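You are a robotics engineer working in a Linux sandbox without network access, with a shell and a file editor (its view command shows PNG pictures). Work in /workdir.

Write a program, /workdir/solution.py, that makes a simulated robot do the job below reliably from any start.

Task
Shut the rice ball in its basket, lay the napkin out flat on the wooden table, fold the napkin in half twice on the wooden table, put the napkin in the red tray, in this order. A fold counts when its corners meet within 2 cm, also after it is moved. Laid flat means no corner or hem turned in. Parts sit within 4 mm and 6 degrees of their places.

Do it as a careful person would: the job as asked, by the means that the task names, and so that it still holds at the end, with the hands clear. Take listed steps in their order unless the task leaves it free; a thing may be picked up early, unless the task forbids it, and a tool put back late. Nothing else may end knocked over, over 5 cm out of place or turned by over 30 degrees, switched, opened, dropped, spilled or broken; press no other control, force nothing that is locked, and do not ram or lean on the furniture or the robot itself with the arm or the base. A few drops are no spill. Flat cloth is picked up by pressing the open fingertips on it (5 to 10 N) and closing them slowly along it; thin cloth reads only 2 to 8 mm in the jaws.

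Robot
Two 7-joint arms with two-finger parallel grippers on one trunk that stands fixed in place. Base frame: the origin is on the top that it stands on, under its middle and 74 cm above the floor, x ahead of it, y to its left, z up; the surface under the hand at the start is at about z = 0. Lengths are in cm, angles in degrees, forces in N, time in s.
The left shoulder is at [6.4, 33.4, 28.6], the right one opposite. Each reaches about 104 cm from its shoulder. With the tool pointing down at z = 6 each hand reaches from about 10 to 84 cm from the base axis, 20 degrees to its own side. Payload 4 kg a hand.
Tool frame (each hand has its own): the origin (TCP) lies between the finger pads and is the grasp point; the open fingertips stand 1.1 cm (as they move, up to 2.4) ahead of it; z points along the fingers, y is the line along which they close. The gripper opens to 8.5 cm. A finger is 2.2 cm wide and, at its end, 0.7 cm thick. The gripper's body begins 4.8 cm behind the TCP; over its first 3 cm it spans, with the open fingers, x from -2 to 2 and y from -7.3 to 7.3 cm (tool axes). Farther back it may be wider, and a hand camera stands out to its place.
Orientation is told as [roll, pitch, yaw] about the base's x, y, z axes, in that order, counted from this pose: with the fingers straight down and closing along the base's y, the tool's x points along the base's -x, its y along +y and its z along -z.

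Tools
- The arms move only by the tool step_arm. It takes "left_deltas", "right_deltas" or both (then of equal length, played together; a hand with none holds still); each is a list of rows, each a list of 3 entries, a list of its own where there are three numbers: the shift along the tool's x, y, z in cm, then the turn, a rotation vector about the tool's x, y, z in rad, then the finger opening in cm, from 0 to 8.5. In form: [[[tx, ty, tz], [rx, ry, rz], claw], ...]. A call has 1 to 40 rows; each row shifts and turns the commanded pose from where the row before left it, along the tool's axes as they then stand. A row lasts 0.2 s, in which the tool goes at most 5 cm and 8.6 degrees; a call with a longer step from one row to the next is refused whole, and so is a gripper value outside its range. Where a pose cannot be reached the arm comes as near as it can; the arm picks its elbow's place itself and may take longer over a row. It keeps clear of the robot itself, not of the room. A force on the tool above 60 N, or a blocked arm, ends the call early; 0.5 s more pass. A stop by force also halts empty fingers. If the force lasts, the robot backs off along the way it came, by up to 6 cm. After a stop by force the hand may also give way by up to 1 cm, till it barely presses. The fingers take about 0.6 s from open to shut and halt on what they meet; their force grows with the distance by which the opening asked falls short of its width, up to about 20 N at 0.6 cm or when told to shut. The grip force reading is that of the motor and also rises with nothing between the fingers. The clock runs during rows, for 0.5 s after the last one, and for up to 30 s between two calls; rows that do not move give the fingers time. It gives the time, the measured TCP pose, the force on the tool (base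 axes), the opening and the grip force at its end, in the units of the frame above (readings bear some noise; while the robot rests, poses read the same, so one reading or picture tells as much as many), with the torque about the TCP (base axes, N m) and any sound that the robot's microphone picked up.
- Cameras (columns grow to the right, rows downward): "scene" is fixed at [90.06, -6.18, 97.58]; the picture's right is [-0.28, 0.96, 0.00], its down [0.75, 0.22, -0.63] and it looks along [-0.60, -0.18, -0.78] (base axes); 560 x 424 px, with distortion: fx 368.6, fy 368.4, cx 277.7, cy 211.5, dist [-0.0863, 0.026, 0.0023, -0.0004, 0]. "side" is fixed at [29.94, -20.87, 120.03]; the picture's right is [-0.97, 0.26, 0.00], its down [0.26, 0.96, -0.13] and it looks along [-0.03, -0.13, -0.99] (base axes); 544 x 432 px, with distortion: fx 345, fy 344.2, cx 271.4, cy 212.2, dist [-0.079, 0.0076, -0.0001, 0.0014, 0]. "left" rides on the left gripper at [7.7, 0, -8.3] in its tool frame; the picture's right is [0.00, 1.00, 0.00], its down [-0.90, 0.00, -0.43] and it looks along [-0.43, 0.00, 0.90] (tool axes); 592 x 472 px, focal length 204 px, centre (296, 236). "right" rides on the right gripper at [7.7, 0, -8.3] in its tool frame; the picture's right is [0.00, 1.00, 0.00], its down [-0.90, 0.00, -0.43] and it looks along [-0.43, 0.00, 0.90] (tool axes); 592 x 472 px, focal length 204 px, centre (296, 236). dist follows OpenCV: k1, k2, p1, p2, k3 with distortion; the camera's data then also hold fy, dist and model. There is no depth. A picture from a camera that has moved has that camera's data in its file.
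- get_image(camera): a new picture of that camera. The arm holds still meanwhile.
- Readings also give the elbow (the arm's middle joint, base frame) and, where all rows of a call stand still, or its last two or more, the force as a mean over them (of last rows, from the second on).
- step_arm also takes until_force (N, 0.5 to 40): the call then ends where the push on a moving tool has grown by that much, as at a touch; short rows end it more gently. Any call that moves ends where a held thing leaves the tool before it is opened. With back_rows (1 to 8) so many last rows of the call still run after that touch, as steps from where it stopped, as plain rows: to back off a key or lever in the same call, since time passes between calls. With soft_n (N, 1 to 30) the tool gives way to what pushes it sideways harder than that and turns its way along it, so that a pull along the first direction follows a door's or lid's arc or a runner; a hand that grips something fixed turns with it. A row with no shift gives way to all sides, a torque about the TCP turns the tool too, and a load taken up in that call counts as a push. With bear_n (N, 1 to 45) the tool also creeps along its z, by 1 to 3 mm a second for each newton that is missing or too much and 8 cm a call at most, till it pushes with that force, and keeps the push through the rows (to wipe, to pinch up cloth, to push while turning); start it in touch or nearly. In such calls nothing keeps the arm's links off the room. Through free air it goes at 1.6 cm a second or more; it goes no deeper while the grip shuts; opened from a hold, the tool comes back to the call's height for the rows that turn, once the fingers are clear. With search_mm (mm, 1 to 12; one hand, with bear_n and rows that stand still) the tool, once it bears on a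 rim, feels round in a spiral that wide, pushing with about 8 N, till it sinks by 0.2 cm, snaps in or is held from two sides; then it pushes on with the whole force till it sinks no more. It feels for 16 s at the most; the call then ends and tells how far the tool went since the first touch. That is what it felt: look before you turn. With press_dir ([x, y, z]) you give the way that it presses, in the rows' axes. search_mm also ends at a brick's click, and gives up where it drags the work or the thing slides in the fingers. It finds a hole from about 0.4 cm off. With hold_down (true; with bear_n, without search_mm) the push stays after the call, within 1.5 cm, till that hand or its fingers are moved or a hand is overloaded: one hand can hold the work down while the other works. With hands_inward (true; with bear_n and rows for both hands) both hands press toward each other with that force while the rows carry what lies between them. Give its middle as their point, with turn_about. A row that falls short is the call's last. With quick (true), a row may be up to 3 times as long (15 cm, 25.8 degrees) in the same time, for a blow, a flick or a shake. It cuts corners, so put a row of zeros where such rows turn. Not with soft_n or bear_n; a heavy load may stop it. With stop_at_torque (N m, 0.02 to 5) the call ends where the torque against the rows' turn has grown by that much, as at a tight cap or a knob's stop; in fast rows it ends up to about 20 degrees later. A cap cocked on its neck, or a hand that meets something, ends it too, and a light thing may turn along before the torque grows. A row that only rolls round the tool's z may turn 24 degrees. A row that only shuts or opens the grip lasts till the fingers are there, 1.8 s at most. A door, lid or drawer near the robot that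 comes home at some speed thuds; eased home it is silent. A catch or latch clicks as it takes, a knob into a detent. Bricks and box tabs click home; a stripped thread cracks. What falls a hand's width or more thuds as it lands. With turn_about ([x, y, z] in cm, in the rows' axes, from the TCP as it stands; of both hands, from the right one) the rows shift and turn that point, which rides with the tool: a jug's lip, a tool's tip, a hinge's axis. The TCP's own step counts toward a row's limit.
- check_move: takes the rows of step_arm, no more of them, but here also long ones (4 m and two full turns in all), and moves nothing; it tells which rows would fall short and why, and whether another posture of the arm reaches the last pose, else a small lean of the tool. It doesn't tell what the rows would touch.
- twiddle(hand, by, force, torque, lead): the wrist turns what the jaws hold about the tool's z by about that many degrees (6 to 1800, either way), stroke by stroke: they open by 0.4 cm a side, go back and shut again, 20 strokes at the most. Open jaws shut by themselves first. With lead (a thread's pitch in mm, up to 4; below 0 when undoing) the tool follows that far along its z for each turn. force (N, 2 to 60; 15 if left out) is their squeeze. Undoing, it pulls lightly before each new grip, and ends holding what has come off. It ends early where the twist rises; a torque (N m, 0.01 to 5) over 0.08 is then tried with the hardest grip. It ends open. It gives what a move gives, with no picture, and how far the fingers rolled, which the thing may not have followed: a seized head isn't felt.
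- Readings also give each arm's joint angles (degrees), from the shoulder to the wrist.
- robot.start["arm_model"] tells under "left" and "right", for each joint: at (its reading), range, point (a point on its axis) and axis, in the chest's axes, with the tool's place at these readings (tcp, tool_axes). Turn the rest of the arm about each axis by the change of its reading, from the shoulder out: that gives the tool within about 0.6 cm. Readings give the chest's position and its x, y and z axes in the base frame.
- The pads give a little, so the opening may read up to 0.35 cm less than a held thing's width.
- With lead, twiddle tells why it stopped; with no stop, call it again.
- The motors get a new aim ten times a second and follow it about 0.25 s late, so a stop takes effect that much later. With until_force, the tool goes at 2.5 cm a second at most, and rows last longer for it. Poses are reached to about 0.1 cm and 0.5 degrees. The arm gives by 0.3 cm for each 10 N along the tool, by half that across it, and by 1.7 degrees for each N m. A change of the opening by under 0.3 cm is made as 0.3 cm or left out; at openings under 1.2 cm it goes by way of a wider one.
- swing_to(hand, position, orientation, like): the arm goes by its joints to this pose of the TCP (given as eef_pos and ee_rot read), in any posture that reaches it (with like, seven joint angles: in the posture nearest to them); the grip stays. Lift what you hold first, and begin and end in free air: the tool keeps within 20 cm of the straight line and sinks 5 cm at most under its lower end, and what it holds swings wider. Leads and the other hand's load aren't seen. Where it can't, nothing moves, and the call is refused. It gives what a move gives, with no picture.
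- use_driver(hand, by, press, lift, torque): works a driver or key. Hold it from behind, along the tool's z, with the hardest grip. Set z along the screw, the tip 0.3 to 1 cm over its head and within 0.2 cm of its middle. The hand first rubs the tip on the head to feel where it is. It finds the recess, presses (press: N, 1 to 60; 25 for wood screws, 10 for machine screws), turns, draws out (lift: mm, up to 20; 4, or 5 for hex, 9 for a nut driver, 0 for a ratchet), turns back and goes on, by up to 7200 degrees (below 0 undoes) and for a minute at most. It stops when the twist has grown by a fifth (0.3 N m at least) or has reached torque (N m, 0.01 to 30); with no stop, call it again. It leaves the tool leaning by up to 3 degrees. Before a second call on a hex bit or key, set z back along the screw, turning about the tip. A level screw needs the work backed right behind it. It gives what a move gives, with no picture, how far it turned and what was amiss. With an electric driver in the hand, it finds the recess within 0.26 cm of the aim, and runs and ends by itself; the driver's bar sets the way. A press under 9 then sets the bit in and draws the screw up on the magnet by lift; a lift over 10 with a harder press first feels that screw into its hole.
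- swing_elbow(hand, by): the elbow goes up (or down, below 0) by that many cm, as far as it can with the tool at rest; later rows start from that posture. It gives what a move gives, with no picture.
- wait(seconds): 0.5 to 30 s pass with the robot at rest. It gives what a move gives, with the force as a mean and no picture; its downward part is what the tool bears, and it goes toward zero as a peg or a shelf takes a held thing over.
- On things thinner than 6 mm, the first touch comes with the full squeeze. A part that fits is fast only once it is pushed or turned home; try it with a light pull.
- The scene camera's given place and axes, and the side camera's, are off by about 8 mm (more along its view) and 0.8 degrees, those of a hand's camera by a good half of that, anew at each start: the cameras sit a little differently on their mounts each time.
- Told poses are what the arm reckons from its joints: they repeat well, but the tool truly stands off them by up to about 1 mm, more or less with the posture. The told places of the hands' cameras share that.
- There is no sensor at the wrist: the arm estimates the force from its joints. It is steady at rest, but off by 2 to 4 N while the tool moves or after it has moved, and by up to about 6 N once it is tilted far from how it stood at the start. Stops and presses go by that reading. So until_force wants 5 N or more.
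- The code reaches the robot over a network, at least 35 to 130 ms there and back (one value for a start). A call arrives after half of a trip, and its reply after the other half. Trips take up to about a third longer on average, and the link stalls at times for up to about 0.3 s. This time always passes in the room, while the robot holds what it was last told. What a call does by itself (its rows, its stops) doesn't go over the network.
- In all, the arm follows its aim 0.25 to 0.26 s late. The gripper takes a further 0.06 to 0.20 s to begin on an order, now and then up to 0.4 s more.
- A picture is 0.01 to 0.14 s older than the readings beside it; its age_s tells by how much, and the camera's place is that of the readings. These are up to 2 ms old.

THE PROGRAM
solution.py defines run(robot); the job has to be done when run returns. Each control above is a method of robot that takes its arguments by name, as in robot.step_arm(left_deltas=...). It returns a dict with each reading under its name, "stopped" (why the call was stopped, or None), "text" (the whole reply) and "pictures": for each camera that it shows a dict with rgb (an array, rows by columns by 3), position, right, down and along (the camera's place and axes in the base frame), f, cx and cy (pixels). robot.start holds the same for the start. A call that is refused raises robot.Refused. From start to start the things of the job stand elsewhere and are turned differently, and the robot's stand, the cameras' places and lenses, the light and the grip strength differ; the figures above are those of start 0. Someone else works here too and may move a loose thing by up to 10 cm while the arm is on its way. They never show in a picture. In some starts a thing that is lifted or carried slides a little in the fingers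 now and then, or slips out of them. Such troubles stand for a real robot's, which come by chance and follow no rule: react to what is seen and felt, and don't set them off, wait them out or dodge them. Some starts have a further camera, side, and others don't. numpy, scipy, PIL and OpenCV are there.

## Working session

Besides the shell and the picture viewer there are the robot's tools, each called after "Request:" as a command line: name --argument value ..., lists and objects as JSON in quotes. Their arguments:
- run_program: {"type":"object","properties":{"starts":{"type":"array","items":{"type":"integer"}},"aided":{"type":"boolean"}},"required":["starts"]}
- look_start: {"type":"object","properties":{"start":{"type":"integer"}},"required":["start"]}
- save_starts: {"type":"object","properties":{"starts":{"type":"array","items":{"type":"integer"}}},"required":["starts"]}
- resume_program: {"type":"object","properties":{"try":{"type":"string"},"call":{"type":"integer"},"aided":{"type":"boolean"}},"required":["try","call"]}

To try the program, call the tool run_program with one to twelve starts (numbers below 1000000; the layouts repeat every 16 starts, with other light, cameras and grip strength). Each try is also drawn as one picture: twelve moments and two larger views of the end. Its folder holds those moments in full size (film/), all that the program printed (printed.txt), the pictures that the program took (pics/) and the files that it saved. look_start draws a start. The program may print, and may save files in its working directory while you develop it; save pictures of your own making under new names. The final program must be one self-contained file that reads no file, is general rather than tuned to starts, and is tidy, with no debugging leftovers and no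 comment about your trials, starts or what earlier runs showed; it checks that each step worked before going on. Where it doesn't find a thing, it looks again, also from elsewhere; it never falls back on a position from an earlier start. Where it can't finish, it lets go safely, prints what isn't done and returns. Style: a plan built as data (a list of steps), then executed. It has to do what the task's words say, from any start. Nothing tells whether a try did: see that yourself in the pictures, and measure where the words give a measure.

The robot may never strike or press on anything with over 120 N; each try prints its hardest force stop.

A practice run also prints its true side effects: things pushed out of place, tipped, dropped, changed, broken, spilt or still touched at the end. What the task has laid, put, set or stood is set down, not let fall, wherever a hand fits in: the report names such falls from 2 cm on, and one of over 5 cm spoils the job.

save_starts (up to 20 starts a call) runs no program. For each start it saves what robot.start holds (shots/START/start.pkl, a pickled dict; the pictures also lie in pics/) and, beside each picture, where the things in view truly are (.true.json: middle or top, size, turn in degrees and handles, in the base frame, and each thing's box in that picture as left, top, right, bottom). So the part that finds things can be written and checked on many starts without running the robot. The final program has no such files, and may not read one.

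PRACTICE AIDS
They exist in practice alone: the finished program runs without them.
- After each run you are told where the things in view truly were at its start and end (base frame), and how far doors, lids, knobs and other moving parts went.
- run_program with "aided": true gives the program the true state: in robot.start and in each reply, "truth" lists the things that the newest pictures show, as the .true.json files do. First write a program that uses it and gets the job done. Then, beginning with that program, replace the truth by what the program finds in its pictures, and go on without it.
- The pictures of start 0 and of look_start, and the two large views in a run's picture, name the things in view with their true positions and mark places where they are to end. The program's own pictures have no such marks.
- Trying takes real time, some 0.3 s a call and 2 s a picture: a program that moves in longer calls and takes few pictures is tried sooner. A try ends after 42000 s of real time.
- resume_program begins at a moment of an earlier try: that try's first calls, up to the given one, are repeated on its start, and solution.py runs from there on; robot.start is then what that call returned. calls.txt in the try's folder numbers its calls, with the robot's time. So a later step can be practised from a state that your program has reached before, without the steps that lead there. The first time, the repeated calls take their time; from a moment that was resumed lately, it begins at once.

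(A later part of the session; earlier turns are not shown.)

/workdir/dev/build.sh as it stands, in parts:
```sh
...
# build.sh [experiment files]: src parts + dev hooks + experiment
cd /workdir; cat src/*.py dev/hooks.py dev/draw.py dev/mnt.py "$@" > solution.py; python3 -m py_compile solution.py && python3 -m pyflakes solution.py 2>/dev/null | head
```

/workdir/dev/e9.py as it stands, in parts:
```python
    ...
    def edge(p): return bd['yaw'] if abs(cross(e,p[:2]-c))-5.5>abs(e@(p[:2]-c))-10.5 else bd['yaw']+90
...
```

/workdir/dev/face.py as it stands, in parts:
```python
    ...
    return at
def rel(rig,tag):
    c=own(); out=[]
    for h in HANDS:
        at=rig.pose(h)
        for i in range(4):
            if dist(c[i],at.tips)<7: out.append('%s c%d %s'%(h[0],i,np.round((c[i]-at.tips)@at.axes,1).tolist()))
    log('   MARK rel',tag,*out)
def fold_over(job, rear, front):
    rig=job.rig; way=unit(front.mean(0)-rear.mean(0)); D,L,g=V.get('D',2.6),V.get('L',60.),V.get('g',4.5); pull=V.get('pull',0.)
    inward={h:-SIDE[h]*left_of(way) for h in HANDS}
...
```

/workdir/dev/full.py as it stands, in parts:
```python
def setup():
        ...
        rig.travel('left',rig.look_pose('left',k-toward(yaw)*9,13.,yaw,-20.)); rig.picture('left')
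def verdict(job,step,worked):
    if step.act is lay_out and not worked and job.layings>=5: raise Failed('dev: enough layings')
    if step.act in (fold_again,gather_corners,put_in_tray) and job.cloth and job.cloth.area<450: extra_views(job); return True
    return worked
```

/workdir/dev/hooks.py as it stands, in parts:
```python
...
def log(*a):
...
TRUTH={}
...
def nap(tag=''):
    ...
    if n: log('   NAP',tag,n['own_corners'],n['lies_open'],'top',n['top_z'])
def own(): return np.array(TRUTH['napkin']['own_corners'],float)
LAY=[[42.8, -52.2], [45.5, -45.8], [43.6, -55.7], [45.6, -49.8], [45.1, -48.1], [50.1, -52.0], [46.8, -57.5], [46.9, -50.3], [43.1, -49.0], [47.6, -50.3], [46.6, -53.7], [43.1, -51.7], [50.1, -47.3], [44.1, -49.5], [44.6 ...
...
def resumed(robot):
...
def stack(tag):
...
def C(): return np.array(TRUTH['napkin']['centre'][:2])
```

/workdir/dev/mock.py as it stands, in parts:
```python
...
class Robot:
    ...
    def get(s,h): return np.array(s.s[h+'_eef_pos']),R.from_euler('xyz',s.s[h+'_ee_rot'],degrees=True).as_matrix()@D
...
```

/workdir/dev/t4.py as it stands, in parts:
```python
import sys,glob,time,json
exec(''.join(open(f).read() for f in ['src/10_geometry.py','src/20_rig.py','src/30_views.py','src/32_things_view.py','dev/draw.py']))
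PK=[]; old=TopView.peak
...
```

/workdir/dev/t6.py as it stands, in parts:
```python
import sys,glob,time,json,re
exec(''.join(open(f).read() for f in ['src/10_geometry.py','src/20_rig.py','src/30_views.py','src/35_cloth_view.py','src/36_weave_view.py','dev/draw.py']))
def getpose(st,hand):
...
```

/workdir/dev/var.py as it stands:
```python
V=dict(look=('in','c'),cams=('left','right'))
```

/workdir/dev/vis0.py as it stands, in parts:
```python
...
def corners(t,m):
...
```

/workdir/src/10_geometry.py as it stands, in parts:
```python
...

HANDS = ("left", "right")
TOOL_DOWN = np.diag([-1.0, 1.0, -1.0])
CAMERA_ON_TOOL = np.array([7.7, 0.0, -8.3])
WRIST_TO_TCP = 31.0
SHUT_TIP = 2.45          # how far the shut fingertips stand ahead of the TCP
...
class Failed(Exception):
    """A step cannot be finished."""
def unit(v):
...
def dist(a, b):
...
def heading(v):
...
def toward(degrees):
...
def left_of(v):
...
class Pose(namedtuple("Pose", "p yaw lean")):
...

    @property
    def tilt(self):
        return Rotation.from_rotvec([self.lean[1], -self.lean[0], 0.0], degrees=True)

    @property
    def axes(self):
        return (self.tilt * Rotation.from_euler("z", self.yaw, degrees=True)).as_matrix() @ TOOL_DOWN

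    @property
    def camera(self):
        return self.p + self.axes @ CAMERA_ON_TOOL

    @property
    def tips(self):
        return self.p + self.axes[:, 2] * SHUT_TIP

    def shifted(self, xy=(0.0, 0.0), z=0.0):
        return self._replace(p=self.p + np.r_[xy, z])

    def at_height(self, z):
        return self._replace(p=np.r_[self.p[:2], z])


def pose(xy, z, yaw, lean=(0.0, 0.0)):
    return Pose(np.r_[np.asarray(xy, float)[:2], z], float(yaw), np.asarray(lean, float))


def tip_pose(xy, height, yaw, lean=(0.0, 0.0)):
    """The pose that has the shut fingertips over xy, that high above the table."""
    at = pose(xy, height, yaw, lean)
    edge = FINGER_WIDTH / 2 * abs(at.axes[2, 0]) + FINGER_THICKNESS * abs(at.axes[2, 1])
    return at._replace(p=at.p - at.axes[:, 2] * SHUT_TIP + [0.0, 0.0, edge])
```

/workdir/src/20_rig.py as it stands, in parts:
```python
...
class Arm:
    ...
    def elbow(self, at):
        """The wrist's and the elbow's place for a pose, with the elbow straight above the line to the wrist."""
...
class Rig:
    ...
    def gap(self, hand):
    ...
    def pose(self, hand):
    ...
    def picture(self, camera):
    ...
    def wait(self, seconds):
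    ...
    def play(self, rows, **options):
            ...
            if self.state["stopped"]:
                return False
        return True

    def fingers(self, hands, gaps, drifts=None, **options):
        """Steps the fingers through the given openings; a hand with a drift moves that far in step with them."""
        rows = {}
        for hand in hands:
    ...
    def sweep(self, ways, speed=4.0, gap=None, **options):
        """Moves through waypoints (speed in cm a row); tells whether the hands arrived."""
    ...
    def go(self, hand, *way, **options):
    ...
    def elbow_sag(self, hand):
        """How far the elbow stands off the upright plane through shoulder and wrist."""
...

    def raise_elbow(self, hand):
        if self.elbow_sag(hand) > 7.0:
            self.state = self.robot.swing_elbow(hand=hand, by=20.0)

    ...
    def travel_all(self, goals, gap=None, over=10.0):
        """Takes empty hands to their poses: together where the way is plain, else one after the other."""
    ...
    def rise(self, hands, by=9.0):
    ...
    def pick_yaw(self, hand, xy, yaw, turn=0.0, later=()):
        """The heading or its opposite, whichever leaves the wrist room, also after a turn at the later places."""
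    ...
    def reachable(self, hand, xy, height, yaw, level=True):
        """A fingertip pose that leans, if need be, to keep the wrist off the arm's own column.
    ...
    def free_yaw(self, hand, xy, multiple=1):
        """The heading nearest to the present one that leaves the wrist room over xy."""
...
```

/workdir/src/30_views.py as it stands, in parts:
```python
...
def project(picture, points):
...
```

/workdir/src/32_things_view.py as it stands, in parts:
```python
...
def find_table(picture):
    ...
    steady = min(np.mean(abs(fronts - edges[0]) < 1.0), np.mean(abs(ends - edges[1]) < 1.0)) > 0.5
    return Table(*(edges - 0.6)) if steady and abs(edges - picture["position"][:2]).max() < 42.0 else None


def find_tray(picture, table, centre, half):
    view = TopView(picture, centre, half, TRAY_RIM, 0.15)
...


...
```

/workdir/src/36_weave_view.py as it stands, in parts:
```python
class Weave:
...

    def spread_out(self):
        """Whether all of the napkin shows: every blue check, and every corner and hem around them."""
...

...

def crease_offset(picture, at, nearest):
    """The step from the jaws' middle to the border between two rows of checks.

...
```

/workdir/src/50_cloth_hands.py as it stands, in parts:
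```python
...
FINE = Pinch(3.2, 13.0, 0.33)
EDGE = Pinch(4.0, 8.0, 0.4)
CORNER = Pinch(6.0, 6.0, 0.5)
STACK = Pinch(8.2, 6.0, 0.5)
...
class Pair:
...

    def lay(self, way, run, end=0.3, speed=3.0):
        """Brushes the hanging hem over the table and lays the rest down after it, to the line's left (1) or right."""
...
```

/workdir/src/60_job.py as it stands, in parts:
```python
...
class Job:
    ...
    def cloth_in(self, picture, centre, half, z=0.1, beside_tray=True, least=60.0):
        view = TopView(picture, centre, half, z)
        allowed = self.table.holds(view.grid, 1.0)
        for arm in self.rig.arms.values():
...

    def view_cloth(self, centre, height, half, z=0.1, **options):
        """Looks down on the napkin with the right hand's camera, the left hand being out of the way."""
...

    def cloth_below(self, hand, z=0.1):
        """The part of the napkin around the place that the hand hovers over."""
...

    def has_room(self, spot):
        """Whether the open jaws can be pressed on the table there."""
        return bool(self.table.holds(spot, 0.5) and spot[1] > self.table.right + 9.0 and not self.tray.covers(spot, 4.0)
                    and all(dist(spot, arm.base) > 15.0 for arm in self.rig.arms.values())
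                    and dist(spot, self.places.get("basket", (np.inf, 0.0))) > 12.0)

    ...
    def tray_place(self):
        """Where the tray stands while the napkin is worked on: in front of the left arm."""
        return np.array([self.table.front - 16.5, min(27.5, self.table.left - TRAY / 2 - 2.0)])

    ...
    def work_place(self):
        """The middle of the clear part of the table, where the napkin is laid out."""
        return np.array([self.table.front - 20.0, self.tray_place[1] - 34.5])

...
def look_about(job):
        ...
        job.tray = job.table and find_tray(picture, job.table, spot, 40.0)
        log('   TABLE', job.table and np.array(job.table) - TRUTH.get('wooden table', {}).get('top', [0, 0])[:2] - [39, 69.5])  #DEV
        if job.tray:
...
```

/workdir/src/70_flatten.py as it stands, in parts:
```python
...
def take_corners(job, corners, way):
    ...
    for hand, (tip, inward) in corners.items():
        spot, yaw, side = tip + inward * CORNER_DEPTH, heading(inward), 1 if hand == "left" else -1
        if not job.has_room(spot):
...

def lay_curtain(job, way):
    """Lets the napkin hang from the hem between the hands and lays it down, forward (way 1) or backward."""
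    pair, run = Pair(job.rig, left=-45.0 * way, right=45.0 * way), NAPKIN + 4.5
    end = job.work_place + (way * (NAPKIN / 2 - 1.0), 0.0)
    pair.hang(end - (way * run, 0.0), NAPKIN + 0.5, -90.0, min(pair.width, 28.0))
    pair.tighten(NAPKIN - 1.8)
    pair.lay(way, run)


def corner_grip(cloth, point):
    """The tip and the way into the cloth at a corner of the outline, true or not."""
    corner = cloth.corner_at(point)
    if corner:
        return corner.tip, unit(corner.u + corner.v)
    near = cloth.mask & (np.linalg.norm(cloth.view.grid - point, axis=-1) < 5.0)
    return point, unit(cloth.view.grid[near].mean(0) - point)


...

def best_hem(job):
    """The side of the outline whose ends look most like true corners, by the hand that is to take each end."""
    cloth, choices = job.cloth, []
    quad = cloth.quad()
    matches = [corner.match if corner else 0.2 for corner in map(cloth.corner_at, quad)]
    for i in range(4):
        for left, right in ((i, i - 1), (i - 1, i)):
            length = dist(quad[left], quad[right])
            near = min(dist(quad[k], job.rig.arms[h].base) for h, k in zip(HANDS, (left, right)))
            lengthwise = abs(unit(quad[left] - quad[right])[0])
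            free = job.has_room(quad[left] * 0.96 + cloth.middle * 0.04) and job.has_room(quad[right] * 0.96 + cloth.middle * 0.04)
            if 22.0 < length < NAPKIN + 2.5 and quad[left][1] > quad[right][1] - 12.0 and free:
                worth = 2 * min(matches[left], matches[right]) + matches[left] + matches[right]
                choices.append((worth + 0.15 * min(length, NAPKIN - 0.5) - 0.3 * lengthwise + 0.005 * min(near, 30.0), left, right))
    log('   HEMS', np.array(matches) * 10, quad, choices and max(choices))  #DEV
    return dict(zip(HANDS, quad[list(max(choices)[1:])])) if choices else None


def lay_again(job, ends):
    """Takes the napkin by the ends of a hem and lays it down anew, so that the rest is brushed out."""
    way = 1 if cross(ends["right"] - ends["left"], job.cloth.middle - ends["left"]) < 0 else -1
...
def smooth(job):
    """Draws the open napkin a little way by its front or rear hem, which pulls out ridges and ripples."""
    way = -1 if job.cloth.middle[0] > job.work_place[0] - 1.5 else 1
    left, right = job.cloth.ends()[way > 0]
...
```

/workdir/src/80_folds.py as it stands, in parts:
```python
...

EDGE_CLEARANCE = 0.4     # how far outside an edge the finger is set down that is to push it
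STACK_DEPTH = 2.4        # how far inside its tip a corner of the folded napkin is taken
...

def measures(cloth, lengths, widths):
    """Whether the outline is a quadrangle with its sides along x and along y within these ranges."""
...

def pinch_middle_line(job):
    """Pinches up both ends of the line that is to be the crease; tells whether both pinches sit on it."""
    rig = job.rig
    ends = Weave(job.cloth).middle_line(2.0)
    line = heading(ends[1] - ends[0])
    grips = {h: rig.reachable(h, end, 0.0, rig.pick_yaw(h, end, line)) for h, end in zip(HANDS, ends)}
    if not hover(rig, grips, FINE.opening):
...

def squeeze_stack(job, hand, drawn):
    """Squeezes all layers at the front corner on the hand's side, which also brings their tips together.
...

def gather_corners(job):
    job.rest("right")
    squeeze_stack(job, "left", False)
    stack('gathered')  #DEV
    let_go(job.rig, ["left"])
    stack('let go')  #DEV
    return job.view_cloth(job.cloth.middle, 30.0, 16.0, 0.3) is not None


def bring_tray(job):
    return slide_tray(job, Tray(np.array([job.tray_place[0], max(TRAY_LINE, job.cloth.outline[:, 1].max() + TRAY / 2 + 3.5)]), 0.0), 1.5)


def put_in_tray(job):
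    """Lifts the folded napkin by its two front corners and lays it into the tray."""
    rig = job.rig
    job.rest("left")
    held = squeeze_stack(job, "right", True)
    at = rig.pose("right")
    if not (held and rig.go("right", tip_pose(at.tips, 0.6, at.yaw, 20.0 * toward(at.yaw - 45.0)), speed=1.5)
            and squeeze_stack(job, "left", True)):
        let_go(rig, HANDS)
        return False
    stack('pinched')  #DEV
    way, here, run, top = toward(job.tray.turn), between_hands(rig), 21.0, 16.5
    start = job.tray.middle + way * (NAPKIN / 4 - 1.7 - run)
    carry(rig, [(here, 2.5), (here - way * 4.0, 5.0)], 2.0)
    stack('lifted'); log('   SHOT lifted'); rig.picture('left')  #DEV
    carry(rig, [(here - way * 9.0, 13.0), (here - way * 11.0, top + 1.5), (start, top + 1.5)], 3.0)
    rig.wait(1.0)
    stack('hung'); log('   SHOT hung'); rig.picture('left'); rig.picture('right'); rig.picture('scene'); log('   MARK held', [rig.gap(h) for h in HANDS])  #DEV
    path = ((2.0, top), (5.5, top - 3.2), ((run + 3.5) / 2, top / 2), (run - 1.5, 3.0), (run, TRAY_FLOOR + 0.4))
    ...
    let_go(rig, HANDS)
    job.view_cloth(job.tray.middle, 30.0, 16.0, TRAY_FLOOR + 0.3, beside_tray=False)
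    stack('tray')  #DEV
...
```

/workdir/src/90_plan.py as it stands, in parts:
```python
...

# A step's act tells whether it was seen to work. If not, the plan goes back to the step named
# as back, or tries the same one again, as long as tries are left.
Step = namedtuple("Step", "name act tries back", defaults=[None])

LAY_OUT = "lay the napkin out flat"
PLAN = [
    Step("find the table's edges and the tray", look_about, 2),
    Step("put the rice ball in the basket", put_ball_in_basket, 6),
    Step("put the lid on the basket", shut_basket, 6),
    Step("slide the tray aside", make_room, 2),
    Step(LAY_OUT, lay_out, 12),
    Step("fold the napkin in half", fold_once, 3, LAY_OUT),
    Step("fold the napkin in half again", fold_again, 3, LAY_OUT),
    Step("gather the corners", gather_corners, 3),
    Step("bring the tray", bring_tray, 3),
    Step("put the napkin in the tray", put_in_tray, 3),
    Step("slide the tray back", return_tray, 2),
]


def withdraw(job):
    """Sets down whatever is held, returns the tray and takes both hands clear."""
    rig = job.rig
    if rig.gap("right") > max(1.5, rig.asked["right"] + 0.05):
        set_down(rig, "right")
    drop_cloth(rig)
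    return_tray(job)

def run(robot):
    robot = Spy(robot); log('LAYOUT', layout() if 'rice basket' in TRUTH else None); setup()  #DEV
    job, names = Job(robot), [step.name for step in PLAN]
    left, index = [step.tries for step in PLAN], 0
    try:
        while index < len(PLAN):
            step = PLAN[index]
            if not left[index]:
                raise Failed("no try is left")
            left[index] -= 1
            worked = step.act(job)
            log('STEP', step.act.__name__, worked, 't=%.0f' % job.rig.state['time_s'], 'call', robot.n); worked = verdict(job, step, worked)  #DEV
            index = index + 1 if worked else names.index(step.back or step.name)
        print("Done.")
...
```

View /workdir/v/a.png

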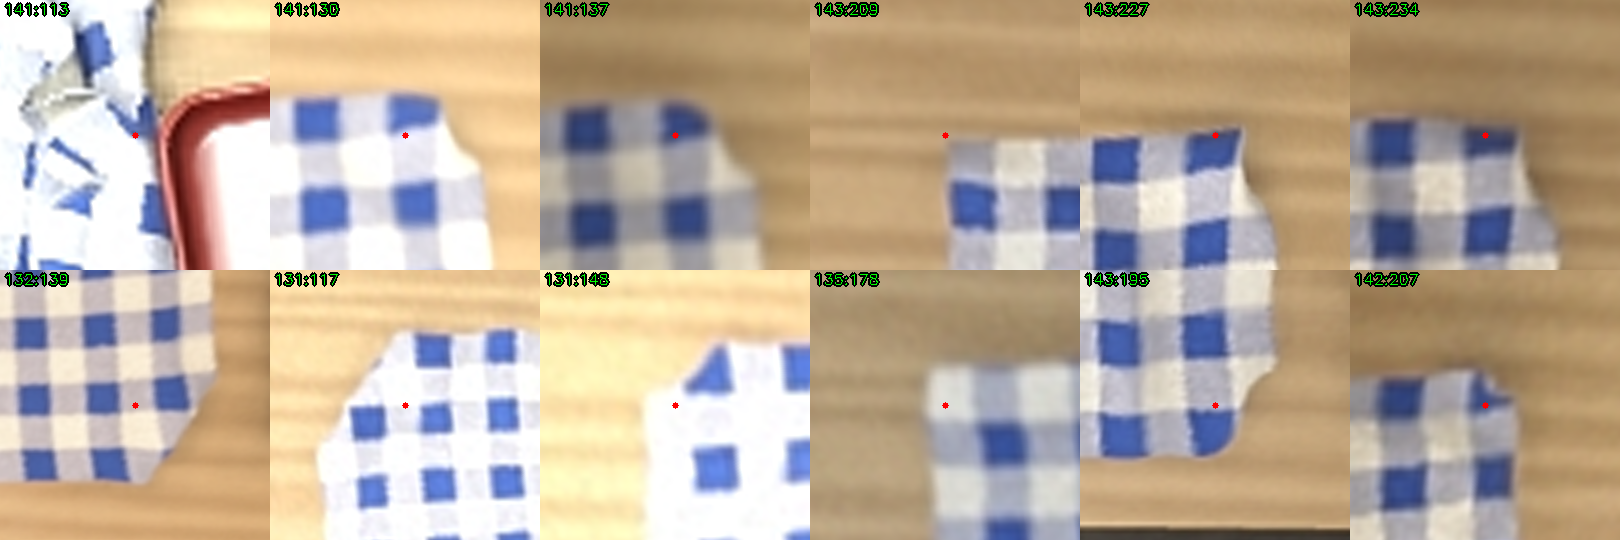

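```bash
cd /workdir && cp -r src v/src_058 && python3 - <<'E'
import re
def sub(f,a,b,n=1):
    s=open(f).read(); assert s.count(a)>=1,(f,a); open(f,'w').write(s.replace(a,b) if n==0 else s.replace(a,b,n))
def cut(f,a,b,new):
    s=open(f).read(); i=s.index(a); k=s.index(b,i) if b else len(s); open(f,'w').write(s[:i]+new+s[k:])

# table edge
sub('src/32_things_view.py',"Table(*(edges - 0.6))","Table(*(edges - (0.15, 0.6)))")
sub('src/32_things_view.py',"def find_tray(",'''def front_edge(picture, table, ys):
    """The x of the table's front edge, from a picture that shows it bare at these y."""
    xs = table.front + np.arange(-1.5, 1.5, 0.05)
    points = np.stack([*np.meshgrid(xs, ys), np.zeros((len(ys), len(xs)))], -1)
    colours = np.log(sample(picture["rgb"].astype(np.float32), project(picture, points)) + 20.0)
    change = np.linalg.norm(gaussian_filter1d(np.median(colours, axis=0), 3.0, axis=0, order=1), axis=1)
    return float(xs[change.argmax()])


def find_tray(''')

# weave
cut('src/36_weave_view.py',"    def spread_out(self):","def crease_offset",'''    @property
    def whole(self):
        """Whether every row and every column of blue checks shows."""
        return len(self.marks) >= 85 and np.allclose(np.ptp(self.marks, axis=0), NAPKIN - 2 * CHECK)

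    def extent(self):
        """The napkin's middle in cloth coordinates, and the signs of the way from there to its blue corner."""
        checks = (self.marks.min(0) + self.marks.max(0)) / 2
        seen = np.percentile(self.on_cloth(self.cloth.outline[::3]), [10, 90], axis=0).mean(0)
        blue = np.where(checks > seen, 1, -1)
        return checks - blue * CHECK / 2, blue

    def shortfall(self, place):
        """By how much the outline falls short of the napkin's corner that is nearest to the place."""
        middle = self.extent()[0]
        way = unit(np.sign(self.on_cloth(place) - middle))
        return NAPKIN / 2 ** 0.5 - ((self.on_cloth(self.cloth.outline) - middle) @ way).max()

    def spread_out(self):
        """Whether all of the napkin shows: the blue checks, and every corner and hem around them."""
        if not self.whole:
            return False
        border = abs(self.on_cloth(self.cloth.outline) - self.extent()[0])
        hems = border[border.min(1) < NAPKIN / 2 - 2.5].max(1)
        log('   SHORT', np.array([self.shortfall(c) for c in self.cloth.quad()]), NAPKIN / 2 - hems.min())  #DEV
        return max(map(self.shortfall, self.cloth.quad())) < 0.9 and hems.min() > NAPKIN / 2 - 0.9

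    def middle_line(self, axis, inset):
        """The ends of the line between two rows of checks that halves the napkin, the rear or left one first."""
        outline = self.on_cloth(self.cloth.outline[::3])
        across = (np.round(np.percentile(outline[:, 1 - axis], [8, 92]).mean() / CHECK - 0.5) + 0.5) * CHECK
        along = outline[abs(outline[:, 1 - axis] - across) < 2.5, axis]
        ends = np.array([[along.min() + inset, across], [along.max() - inset, across]])
        return self.on_table(ends[::-1, ::-1] if axis else ends)


''')

# rig
sub('src/20_rig.py','''    def raise_elbow(self, hand):
        if self.elbow_sag(hand) > 7.0:''','''    def raise_elbow(self, hand, sag=7.0):
        if self.elbow_sag(hand) > sag:''')
sub('src/10_geometry.py','''HANDS = ("left", "right")
''','''HANDS = ("left", "right")
SIDE = {"left": 1, "right": -1}
OTHER = {"left": "right", "right": "left"}
''')

# job
cut('src/60_job.py',"    def view_cloth(","    def cloth_below",'''    def view_cloth(self, centre, height, half, z=0.1, hand="right", yaw=None, **options):
        """Looks down on the napkin with one hand's camera, the other hand being out of the way."""
        rig = self.rig
        above = rig.look_pose(hand, centre, height, rig.free_yaw(hand, centre, 90) if yaw is None else yaw)
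        rig.travel_all({OTHER[hand]: self.rest_pose(OTHER[hand]), hand: above})
        self.cloth = self.cloth_in(rig.picture(hand), centre, half, z, **options)
        if self.cloth:
            self.places["napkin"] = self.cloth.middle
        return self.cloth

''')
sub('src/60_job.py',"self.table.holds(view.grid, 1.0)","self.table.holds(view.grid, -0.1)")
sub('src/60_job.py',"self.table.holds(spot, 0.5)","self.table.holds(spot, -0.3)")
sub('src/60_job.py',"dist(spot, arm.base) > 15.0","dist(spot, arm.base) > 13.0")
sub('src/60_job.py',"self.table.front - 16.5, min","self.table.front - 19.0, min")
sub('src/60_job.py',"self.table.front - 20.0, self.tray_place[1]","self.table.front - 20.5, self.tray_place[1]")
sub('src/60_job.py',"- [39, 69.5]","- [39.85, 69.5]")

# cloth hands
sub('src/50_cloth_hands.py',"EDGE = Pinch(4.0, 8.0, 0.4)\n","")
cut('src/50_cloth_hands.py',"    def lay(self",None,'''    def follow(self, way, path, speed=3.0):
        """Moves to the line's left (way 1) or right, along a path of distances and heights."""
        ahead = left_of(toward(self.line)) * way
        arrived = self.sweep([self.poses(self.middle + ahead * gone, height) for gone, height in path], speed)
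        nap('laid')  #DEV
        return arrived

    def lay(self, way, run, end=0.3, speed=3.0):
        """Brushes the hanging hem over the table and lays the rest down after it."""
        top = self.height
        return self.follow(way, ((5.0, top - 2.8), ((run + 3.5) / 2, (top + end) / 2 - 0.3), (run - 1.5, end + 2.2), (run, end)), speed)
''')

# flatten
cut('src/70_flatten.py',"def lay_curtain","def corner_grip",'''def lay_curtain(job, way):
    """Lets the napkin hang from the hem between the hands and lays it down, forward (way 1) or backward.

    Backward, it is drawn up over the table's front edge, which combs out corners that are turned under.
    """
    pair = Pair(job.rig, left=-45.0 * way, right=45.0 * way)
    end = job.work_place + (way * (NAPKIN / 2 - 1.0), 0.0)
    run = NAPKIN + 4.5 if way > 0 else job.table.front + 5.0 - end[0]
    pair.hang(end - (way * run, 0.0), NAPKIN + 0.5, -90.0, min(pair.width, 28.0))
    pair.tighten(NAPKIN - 1.8)
    if way > 0:
        pair.lay(way, run)
    else:
        pair.follow(way, ((1.0, 28.0), (13.0, 25.0), (26.0, 16.0), (run - 1.5, 2.5), (run, 0.3)))


''')
sub('src/70_flatten.py',"spot, yaw, side = tip + inward * CORNER_DEPTH, heading(inward), 1 if hand == \"left\" else -1","spot, yaw, side = tip + inward * CORNER_DEPTH, heading(inward), SIDE[hand]")
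cut('src/70_flatten.py',"def best_hem","def lay_again",'''def best_hem(job):
    """The side of the outline whose ends look most like true corners, by the hand that is to take each end."""
    cloth, choices = job.cloth, []
    quad, weave = cloth.quad(), Weave(cloth)
    matches = [corner.match if corner else 0.2 for corner in map(cloth.corner_at, quad)]
    if weave.whole:
        matches = [min(max(match, 0.6), 1.2 - 0.6 * weave.shortfall(end)) for match, end in zip(matches, quad)]
    for i in range(4):
        for left, right, combed in ((i, i - 1, False), (i - 1, i, True)):
            length = dist(quad[left], quad[right])
            lengthwise = abs(unit(quad[left] - quad[right])[0])
            free = all(job.has_room(quad[k] + unit(cloth.middle - quad[k]) * CORNER_DEPTH) for k in (left, right))
            if 22.0 < length < NAPKIN + 2.5 and quad[left][1] > quad[right][1] - 12.0 and free:
                worth = 2 * min(matches[left], matches[right]) + matches[left] + matches[right]
                choices.append((worth + 0.15 * min(length, NAPKIN - 0.5) - 0.2 * lengthwise + 0.5 * combed, left, right))
    log('   HEMS', np.array(matches) * 10, quad, choices and max(choices))  #DEV
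    return dict(zip(HANDS, quad[list(max(choices)[1:])])) if choices else None


''')
sub('src/70_flatten.py',"job.work_place[0] - 1.5 else 1","job.work_place[0] - 1.0 else 1")

cut('src/80_folds.py',"EDGE_CLEARANCE =","def measures",'''FOLD_LINE = -7.0         # the y at which the folded napkin is to lie
STRIP = NAPKIN + 0.4     # the length of the outline after the first fold
OVERHANG = 2.6           # how far that strip stands out over the table's edge to be taken
EDGE_ROOM = 1.5          # how far beyond that edge the middle of the fingertips is then
HOLD = 2.3               # how far in from the strip's side they reach
STACK_DEPTH = 2.4        # how far inside its tip a corner of the folded napkin is taken

# The second fold: the share of the way gone, the fingertips' height, the hands' roll, and their slant.
TURN_OVER = ((0.02, 2.8, 15.0, 60.0), (0.16, 7.3, 45.0, 63.0), (0.33, 10.0, 70.0, 66.0), (0.5, 10.5, 92.0, 66.0),
             (0.67, 9.7, 115.0, 66.0), (0.85, 6.5, 145.0, 58.0), (0.97, 2.6, 170.0, 47.0), (1.0, 1.1, 180.0, 44.0))


''')
cut('src/80_folds.py',"def pinch_middle_line","def squeeze_stack",'''def pinch_middle_line(job, axis, hung):
    """Pinches up both ends of the line that is to be the crease; tells whether both pinches sit on it."""
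    rig, grips = job.rig, {}
    ends = Weave(job.cloth).middle_line(axis, 2.0)
    line = heading(ends[1] - ends[0])
    for hand, end in zip(HANDS, ends):
        later = [hung + (-SIDE[hand] * NAPKIN / 2, gone) for gone in (0.0, -NAPKIN * 0.7)]
        grips[hand] = rig.reachable(hand, end, 0.0, rig.pick_yaw(hand, end, line, -line, later))
    if not hover(rig, grips, FINE.opening):
        return False
    for hand in HANDS:
        at = rig.pose(hand)
        offset = crease_offset(rig.picture(hand), at, 0.0)
        log('   HOVER', hand, offset)  #DEV
        grips[hand] = at.shifted(offset).at_height(grips[hand].p[2])
    pinch(rig, grips, FINE)
    errors = [np.linalg.norm(crease_offset(rig.picture(h), rig.pose(h), 1.6)) for h in HANDS]
    log('   ERR', np.array(errors) * 10)  #DEV
    if max(errors) < 0.4 and all(EMPTY < rig.gap(h) < 0.6 for h in HANDS):
        return True
    rig.fingers(HANDS, [3.0])
    rig.rise(HANDS, 4.0)
    aside = toward(line - 90.0)
    stroke(rig, {h: g.tips[:2] + 12.0 * aside for h, g in grips.items()}, 3.0 * aside)
    return False


def fold_once(job):
    """Lifts the napkin by a middle line, so that the halves hang together, and lays it down to the right.

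    The blue corner and the white one curl up most: that line is taken which leaves them face down in the end.
    """
    rig, run = job.rig, 24.0
    axis = int(np.prod(Weave(job.cloth).extent()[1]) < 0)
    hung = np.array([job.work_place[0], FOLD_LINE - NAPKIN / 4 + 1.0 + run])
    log('   MARK axis', axis)  #DEV
    for _ in range(4):
        if pinch_middle_line(job, axis, hung):
            break
        cloth = job.view_cloth(job.cloth.middle, 46.0, 26.0)
        if cloth is None or cloth.area < 0.9 * NAPKIN ** 2 or len(Weave(cloth).marks) < 70:
            return False
    else:
        return False
    pair, height = Pair(rig), (NAPKIN - FINE.opening) / 2 + 2.4
    pair.hang(pair.middle, height, pair.line, pair.width + 0.3)
    pair.sweep([pair.poses(pair.middle + (hung - pair.middle) * share, height, pair.line * (1 - share))
                for share in np.linspace(0.2, 1.0, 5)], 3.0)
    for hand in HANDS:
        rig.raise_elbow(hand)
    rig.wait(1.0)
    pair.lay(-1, run, 0.4, speed=2.2)
    rig.fingers(HANDS, [1.5])
    rig.sweep({h: [rig.pose(h).shifted((0.0, -ahead), up) for ahead, up in ((1.5, 1.5), (3.0, 5.0), (3.0, 12.0))]
               for h in HANDS}, 2.5, gap=2.5)
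    stack('strip')  #DEV
    return measures(view_strip(job, np.array([hung[0], FOLD_LINE])), (33.5, 36.2), (16.0, 18.4))


def view_strip(job, centre):
    """Looks at the once folded napkin, and measures the table's edge beside it."""
    cloth = job.view_cloth(centre, 32.0, 25.0, 0.2, yaw=270.0)
    if cloth:
        beside = np.r_[cloth.outline[:, 1].min() - np.arange(1.5, 6.0, 0.2), cloth.outline[:, 1].max() + np.arange(1.5, 6.0, 0.2)]
        job.table = job.table._replace(front=front_edge(cloth.view.picture, job.table, beside))
        log('   MARK edge', job.table.front - TRUTH.get('wooden table', {}).get('top', [0])[0] - 39.85)  #DEV
    return cloth


def strip_sides(cloth):
    """By hand, the rear end of each long side of the strip and its front end, even if that overhangs."""
    sides = {}
    for hand, rear, front in zip(HANDS, *cloth.ends()):
        along, aside = ((cloth.outline - rear) @ way for way in (unit(front - rear), left_of(unit(front - rear))))
        near_front = (abs(aside) < 2.0) & (abs(along - dist(rear, front) + 2.5) < 1.5)
        way = unit(np.median(cloth.outline[near_front], axis=0) - rear) if near_front.any() else unit(front - rear)
        sides[hand] = rear, rear + way * STRIP
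    return sides


def slide_to_edge(job):
    """Strokes the strip along its crease, till its front end stands out over the table's edge."""
    for _ in range(4):
        if not measures(job.cloth, (30.5, 36.2), (16.0, 18.6)):
            return False
        (_, hem_front), (rear, front) = strip_sides(job.cloth).values()
        way, shift = unit(front - rear), job.table.front + OVERHANG - (hem_front[0] + front[0]) / 2
        log('   MARK shift', float(shift), hem_front, front)  #DEV
        if abs(front[0] - hem_front[0]) > 2.0:
            return False
        if abs(shift) < 0.35:
            return True
        inside = 1.2 * left_of(way)
        stroke(job.rig, {"left": rear + 8.0 * way + inside, "right": front - 7.0 * way + inside}, np.array([shift, 0.0]))
        view_strip(job, np.array([job.table.front + OVERHANG - STRIP / 2, job.cloth.middle[1]]))
    return False


def flank_pose(rig, hand, xy, height, way, roll, slant):
    """Fingertips at xy, slanting in from the hand's side of a strip that runs along way, and rolled about themselves.

    They point a little toward the strip's middle, which keeps the knuckles off the table's edge.
    """
    arm, side = rig.arms[hand], SIDE[hand]
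    for back in np.arange(12.0 * np.cos(np.radians(roll)), 40.0, 2.0):
        turned = heading(way) - side * back
        at = pose(xy, height, turned - side * roll, toward(turned - side * 90.0) * slant)
        at = at._replace(p=at.p - at.axes[:, 2] * SHUT_TIP)
        if dist(arm.elbow(at)[0], arm.shoulder) > 26.0:
            break
    return at


def fold_again(job):
    """Takes both overhanging corners of the strip by their faces and turns them over onto the rear corners."""
    rig, sides = job.rig, strip_sides(job.cloth)
    way = unit(sum(front - rear for rear, front in sides.values()))
    out = {h: SIDE[h] * left_of(way) for h in HANDS}
    take, give = {}, {}
    for hand, (rear, front) in sides.items():
        beyond = front[0] - job.table.front - EDGE_ROOM
        take[hand] = front - way * beyond - out[hand] * HOLD
        give[hand] = rear + way * (beyond - 0.2) - out[hand] * (HOLD - 0.2)

    def beside(hand, ahead, aside, height):
        return flank_pose(rig, hand, take[hand] + way * ahead + out[hand] * aside, height, way, 0.0, 60.0)

    stack('slid'); log('   MARK abs', own())  #DEV
    there = (rig.travel_all({h: beside(h, 1.0, 4.0, 9.0) for h in HANDS}, gap=5.2) and
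             rig.sweep({h: [beside(h, 1.0, 4.0, -1.0), beside(h, 0.0, 2.5, -1.0), beside(h, 0.0, -1.0, -1.0)] for h in HANDS},
                       2.0, until_force=10.0))
    log('   SHOT in', there); rig.picture('left'); rig.picture('right')  #DEV
    if there:
        rig.fingers(HANDS, [*np.linspace(4.5, 1.0, 6), 0.0, 0.0], {h: np.r_[way * 0.2 + out[h], 1.1] for h in HANDS})
    log('   PINCH', [rig.gap(h) for h in HANDS]); log('   MARK abs', own()); rel(rig, 'held'); log('   SHOT held'); rig.picture('left'); rig.picture('right')  #DEV
    held = there and holding(rig, HANDS)
    for share, height, roll, slant in TURN_OVER if held else ():
        rig.sweep({h: [flank_pose(rig, h, take[h] + (give[h] - take[h]) * share, height, way, roll, slant)] for h in HANDS}, 2.0)
        log('   EL', [round(rig.state[h + '_elbow'][1]) for h in HANDS], [rig.gap(h) for h in HANDS])  #DEV
        for hand in HANDS:
            rig.raise_elbow(hand, 3.0 if hand == "left" else 10.0)
    stack('down'); rel(rig, 'down')  #DEV
    rig.sweep({h: [rig.pose(h).shifted(z=0.5)] for h in HANDS}, 0.3, gap=2.0)
    rig.sweep({h: [rig.pose(h).shifted(out[h] * aside, up) for aside, up in ((3.8, 0.0), (5.0, 3.0), (5.0, 10.0))] for h in HANDS}, 1.5)
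    stack('free'); log('   MARK abs', own())  #DEV
    if not held:
        view_strip(job, job.cloth.middle)
        return False
    return True


def check_folds(job):
    """Whether the napkin lies on the table as a neat square of a quarter of its size."""
    for centre, height, half in ((job.places["napkin"], 40.0, 26.0), (None, 28.0, 16.0)):
        if job.view_cloth(job.places["napkin"], height, half, 0.3) is None:
            return False
    return measures(job.cloth, (16.0, 18.8), (16.0, 18.8))


''')
cut('src/80_folds.py',"def gather_corners","def put_in_tray",'''def bring_tray(job):
    beside = (job.table.front - 17.0, job.cloth.outline[:, 1].max() + TRAY / 2 + 4.5)
    return slide_tray(job, Tray(np.array(beside), 0.0), 1.5)


''')
sub('src/80_folds.py','''    for centre, height, half in ((job.places["napkin"], 40.0, 26.0), (None, 28.0, 16.0)):
        if job.view_cloth(job.places["napkin"], height, half, 0.3) is None:
            return False
    return measures''','''    for _ in range(2):
        spot = job.places["napkin"]
        if job.view_cloth(spot, 30.0, 22.0, 0.3) is None or dist(job.cloth.middle, spot) < 3.0:
            break
    return measures''')
sub('src/80_folds.py','''        return False
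    return True


def check_folds''','''        return False
    job.places["napkin"] = np.mean(list(give.values()), axis=0) + way * NAPKIN / 4
    return True


def check_folds''')
cut('src/80_folds.py',"    stack('lifted')","    carry(rig, [(here - way * 9.0","")
sub('src/80_folds.py',"stack('hung'); log('   SHOT hung'); rig.picture('left'); rig.picture('right'); rig.picture('scene'); log","stack('hung'); log")
cut('src/80_folds.py',"    job.view_cloth(job.tray.middle",None,'''    job.rest("right")
    cloth = job.view_cloth(job.tray.middle, 30.0, 22.0, TRAY_FLOOR + 0.3, "left", beside_tray=False)
    stack('tray')  #DEV
    return measures(cloth, (15.5, 19.2), (15.5, 19.2)) and job.tray.covers(cloth.outline).all()


def clear_tray(job):
    """Takes the napkin back to the table, if an attempt that failed has left it on the tray."""
    rig = job.rig
    if job.layings == 0:
        return True
    job.rest("right")
    cloth = job.view_cloth(job.tray.middle - (0.0, 8.0), 44.0, 28.0, 0.5, "left", beside_tray=False)
    job.cloth = None
    if cloth is None or not job.tray.covers(cloth.outline, 1.0).any():
        return True
    off_rim = job.tray.covers(cloth.view.grid, -4.0) | ~job.tray.covers(cloth.view.grid, 4.0)
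    spot = cloth.view.grid.reshape(-1, 2)[(cloth.depth * off_rim).argmax()]
    floor = TRAY_FLOOR if job.tray.covers(spot) else 0.0
    grip = {"left": rig.reachable("left", spot, floor + 0.4, rig.free_yaw("left", spot))}
    if hover(rig, grip, DEEP.opening, 6.0) and pinch(rig, grip, DEEP):
        path = ((spot, 34.0), (job.work_place + (0.0, 8.0), 34.0), (job.work_place - (0.0, 12.0), 2.0))
        rig.go("left", *[tip_pose(place, height, grip["left"].yaw) for place, height in path], speed=3.0)
        job.places["napkin"] = job.work_place
    let_go(rig, ["left"])
    return False
''')
sub('src/80_folds.py','''    rig = job.rig
    job.rest("left")
    held''','''    rig = job.rig
    if not check_folds(job):
        return False
    held''')
cut('src/90_plan.py',"# A step's act","def withdraw",'''# A step's act tells whether it was seen to work. If not, the plan goes back to the step named
# as back, or tries the same one again, unless the step has failed as often as it may.
Step = namedtuple("Step", "name act tries back", defaults=[None])

CLEAR_TRAY = "see that the tray is empty"
LAY_OUT = "lay the napkin out flat"
TO_EDGE = "slide the napkin's end over the table's edge"
CHECK_FOLDS = "check both folds"
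PLAN = [
    Step("find the table's edges and the tray", look_about, 2),
    Step("put the rice ball in the basket", put_ball_in_basket, 6),
    Step("put the lid on the basket", shut_basket, 6),
    Step(CLEAR_TRAY, clear_tray, 6),
    Step("slide the tray aside", make_room, 2),
    Step(LAY_OUT, lay_out, 14),
    Step("fold the napkin in half", fold_once, 4, LAY_OUT),
    Step(TO_EDGE, slide_to_edge, 4, LAY_OUT),
    Step("fold the napkin in half again", fold_again, 5, TO_EDGE),
    Step(CHECK_FOLDS, check_folds, 4, CLEAR_TRAY),
    Step("bring the tray", bring_tray, 2),
    Step("put the napkin in the tray", put_in_tray, 5, CHECK_FOLDS),
    Step("slide the tray back", return_tray, 2),
]


''')
sub('src/90_plan.py','''            if not left[index]:
                raise Failed("no try is left")
            left[index] -= 1
            worked = step.act(job)
''','''            worked = step.act(job)
''')
sub('src/90_plan.py','''            index = index + 1 if worked''','''            left[index] -= not worked
            if not left[index]:
                raise Failed("no try is left")
            index = index + 1 if worked''')
sub('src/90_plan.py',"; setup()  #DEV","  #DEV")
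open('dev/hooks.py','a').write('''def rel(rig,tag):
    if 'napkin' not in TRUTH: return
    c=own(); out=[]
    for h in HANDS:
        at=rig.pose(h)
        for i in range(4):
            if dist(c[i],at.tips)<7: out.append('%s c%d %s'%(h[0],i,np.round((c[i]-at.tips)@at.axes,1).tolist()))
    log('   MARK rel',tag,*out)
''')
sub('dev/hooks.py',"def own(): return np.array(TRUTH['napkin']['own_corners'],float)","def own(): return np.array(TRUTH['napkin']['own_corners'],float) if 'napkin' in TRUTH else np.zeros((4,3))")
open('dev/full.py','w').write('''def verdict(job,step,worked):
    if step.act is lay_out and not worked and job.layings>=V.get('most',7): raise Failed('dev: enough layings')
    if step.act in (fold_once,check_folds,put_in_tray) and not worked and V.get('once'): raise Failed('dev: no redo')
    return worked
''')
open('dev/from.py','w').write('''def run(robot):
    job=resumed(robot); job.layings=1; names=[s.name for s in PLAN]; index=[s.act.__name__ for s in PLAN].index(V['first'])
    if V.get('park'): make_room(job)
    if V['first'] in ('slide_to_edge','fold_again'): view_strip(job,C())
    elif V['first'] in ('lay_out','fold_once'): find_napkin(job)
    for _ in range(V.get('steps',8)):
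        step=PLAN[index]; worked=step.act(job); log('STEP',step.act.__name__,worked,'call',job.rig.robot.n); log('   MARK STEP',step.act.__name__,worked)
        if step.act.__name__==V.get('last','put_in_tray') or not(worked or V.get('redo')): break
        index=index+1 if worked else names.index(step.back or step.name)
''')
E
cat dev/mock.py | head -80; dev/bv.sh dev/full.py ""
```

```text
"""Kinematic stand-in that only exercises code paths: mock.py start"""
import pickle,sys,json,os,copy,numpy as np,cv2
from scipy.spatial.transform import Rotation as R
n=int(sys.argv[1]); src=open('/workdir/solution.py').read()
st=pickle.load(open('/workdir/shots/%d/start.pkl'%n,'rb'))
things={t['name']:t for f in ('scene','left','right') for t in json.load(open('/workdir/shots/%d/pics/000_%s.true.json'%(n,f)))['things']}
os.makedirs('/tmp/mock',exist_ok=True); os.chdir('/tmp/mock'); os.system('rm -f /tmp/mock/*')
G={}; exec(compile(src,'solution.py','exec'),G)
D=np.diag([-1.,1,-1])
class Robot:
    class Refused(Exception): pass
    def __init__(s):
        s.s={k:v for k,v in st.items() if k!='pictures'}; s.start=dict(st,truth=list(things.values())); s.c=np.array(things['napkin']['centre'][:2]) if not os.environ.get("FLAT") else np.array([35.,-2.]); s.a=0.; s.n=0
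        s.arms={h:G['Arm'](st,h) for h in ('left','right')}
    def out(s):
        s.s['time_s']+=0.5; nap=things['napkin']; c,si=np.cos(s.a),np.sin(s.a)
        nap['own_corners']=[[*(s.c+17.5*np.array([c*a-si*b,si*a+c*b])).round(1).tolist(),0.1] for a,b in ((1,1),(-1,1),(-1,-1),(1,-1))]; nap['centre']=[*s.c,0]; nap['lies_open']=1.0 if s.s['time_s']>150 else 0.5
        return dict(copy.deepcopy(s.s),stopped=None,text='',truth=list(things.values()),pictures={})
    def put(s,h,p,M):
        s.s[h+'_eef_pos']=list(map(float,p)); s.s[h+'_ee_rot']=R.from_matrix(M@D).as_euler('xyz',degrees=True).tolist()
        a=s.arms[h]; b=a.bearing(p-M[:,2]*31); yaw=np.degrees(np.arctan2(-M[1,0],-M[0,0])); j=(yaw-b)%360-180
        if abs(j)>172: print('WRIST STOP',h,np.round(p),round(yaw),'call',s.n)
        if np.linalg.norm(p-M[:,2]*31-a.shoulder)<24.5: print('TOO NEAR',h,np.round(p),'call',s.n)
        s.s[h+'_joint angles']=[0]*6+[j*a.axes[0,2]]; s.s[h+'_elbow']=[*(a.base+0.3*((p-M[:,2]*31)[:2]-a.base)),60]
    def get(s,h): return np.array(s.s[h+'_eef_pos']),R.from_euler('xyz',s.s[h+'_ee_rot'],degrees=True).as_matrix()@D
    def step_arm(s,left_deltas=None,right_deltas=None,**o):
        s.n+=1; json.dumps([left_deltas,right_deltas,o])
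        if left_deltas and right_deltas: assert len(left_deltas)==len(right_deltas)
        for h,rows in (('left',left_deltas),('right',right_deltas)):
            if not rows: continue
            assert 1<=len(rows)<=40; p,M=s.get(h)
            for t,r,g in rows:
                assert np.linalg.norm(t)<=5 and np.linalg.norm(r)<=np.radians(8.6) and 0<=g<=8.5,(t,r,g)
                p=p+M@t; M=M@R.from_rotvec(r).as_matrix(); s.put(h,p,M)
                if h=='right' and g==0 and p[2]>40: s.c=np.array([things['wooden table']['top'][0]+19,-4])
            s.s[h+'_finger_gap']=max(g,0.2)
        if 'bear_n' in o: assert 1<=o['bear_n']<=45
        s.s['time_s']+=0.2*len(left_deltas or right_deltas); return s.out()
    def swing_to(s,hand,position,orientation,like=None):
        s.n+=1; print('swing',hand,'call',s.n); s.put(hand,np.array(position),R.from_euler('xyz',orientation,degrees=True).as_matrix()@D); s.s['time_s']+=6; return s.out()
    def swing_elbow(s,hand,by): s.n+=1; return s.out()
    def wait(s,seconds): s.n+=1; assert seconds>=.5; return s.out()
    def get_image(s,camera):
        s.n+=1; pic=dict(st['pictures'][camera])
        if camera in ('left','right'):
            p,M=s.get(camera); A=np.array([[0,1,0],[-.9026,0,-.4305],[-.4305,0,.9026]])@M.T; c=p+M@[7.7,0,-8.3]
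            v,u=np.mgrid[0:472,0:592]; d=np.stack([(u-296)/204,(v-236)/204,np.ones(u.shape)],-1)@A; P=c+d*(-c[2]/np.minimum(d[...,2:],-1e-3))
            q=(P[...,:2]-s.c+17.5)/1.75; ins=(abs(P[...,:2]-s.c)<getattr(s,"half",(17.5,17.5))).all(-1); k=(q//1%2).sum(-1).astype(int)
            im=np.where(ins[...,None],np.array([[235,232,225],[185,185,200],[70,95,175]])[k],[215,175,125]).astype(np.uint8)
            pic.update(rgb=cv2.GaussianBlur(im,(0,0),.7),position=c,right=A[0],down=A[1],along=A[2])
        return dict(s.out(),pictures={camera:pic})
r=Robot(); tb=things['wooden table']['top']; TR=[G['Tray'](np.array(things['red tray']['centre'][:2]),G['wrap'](things['red tray']['yaw'],90))]
P=lambda k:np.array(things[k]['centre'][:2])
G['find_table']=lambda p:G['Table'](tb[0]+39,tb[1]+69.5); G['mount_error']=lambda *a:np.zeros(3)
G['find_tray']=lambda p,t,c,h:TR[0]
G['find_basket']=lambda *a:P('rice basket')
G['find_ball']=lambda p,t,c,h,foot=.5:P('sticky rice ball' if foot==.5 else 'rice basket')
G['find_lid']=lambda p,t,c,h,foot=.5:P('woven lid' if foot==.5 else 'rice basket')
_step=r.step_arm; HELD=[0]
def step(left_deltas=None,right_deltas=None,**o):
    g0=r.s['left_finger_gap']; out=_step(left_deltas,right_deltas,**o); p=r.s['right_eef_pos']; q=r.s['left_eef_pos']
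    if right_deltas:
        g=right_deltas[-1][2]; r.s['right_grasp_force']=9 if g<5.1 else 0
        if g==0 and np.hypot(*(p[:2]-P('woven lid')))<1: HELD[0]=1
        if g>0: HELD[0]=0
        if HELD[0]: r.s['right_finger_gap']=2.16
        if 'until_force' in o and np.hypot(*(p[:2]-P('rice basket')))<1: p[2]=11.2 if HELD[0] else 9.6; return dict(r.out(),stopped='touch')
    if left_deltas and abs(q[2]-3.4)<.01 and not right_deltas and left_deltas[-1][2]==0:
        y=G['Rig'](type('S',(),dict(start=dict(st,**r.s)))).pose('left').yaw-180; TR[0]=G['Tray'](np.array(q[:2])+G['toward'](y+90)*12.3,G['wrap'](y,90))
    return r.out()
r.step_arm=step
G['run'](r); print('done',r.s['time_s'],r.n)
```

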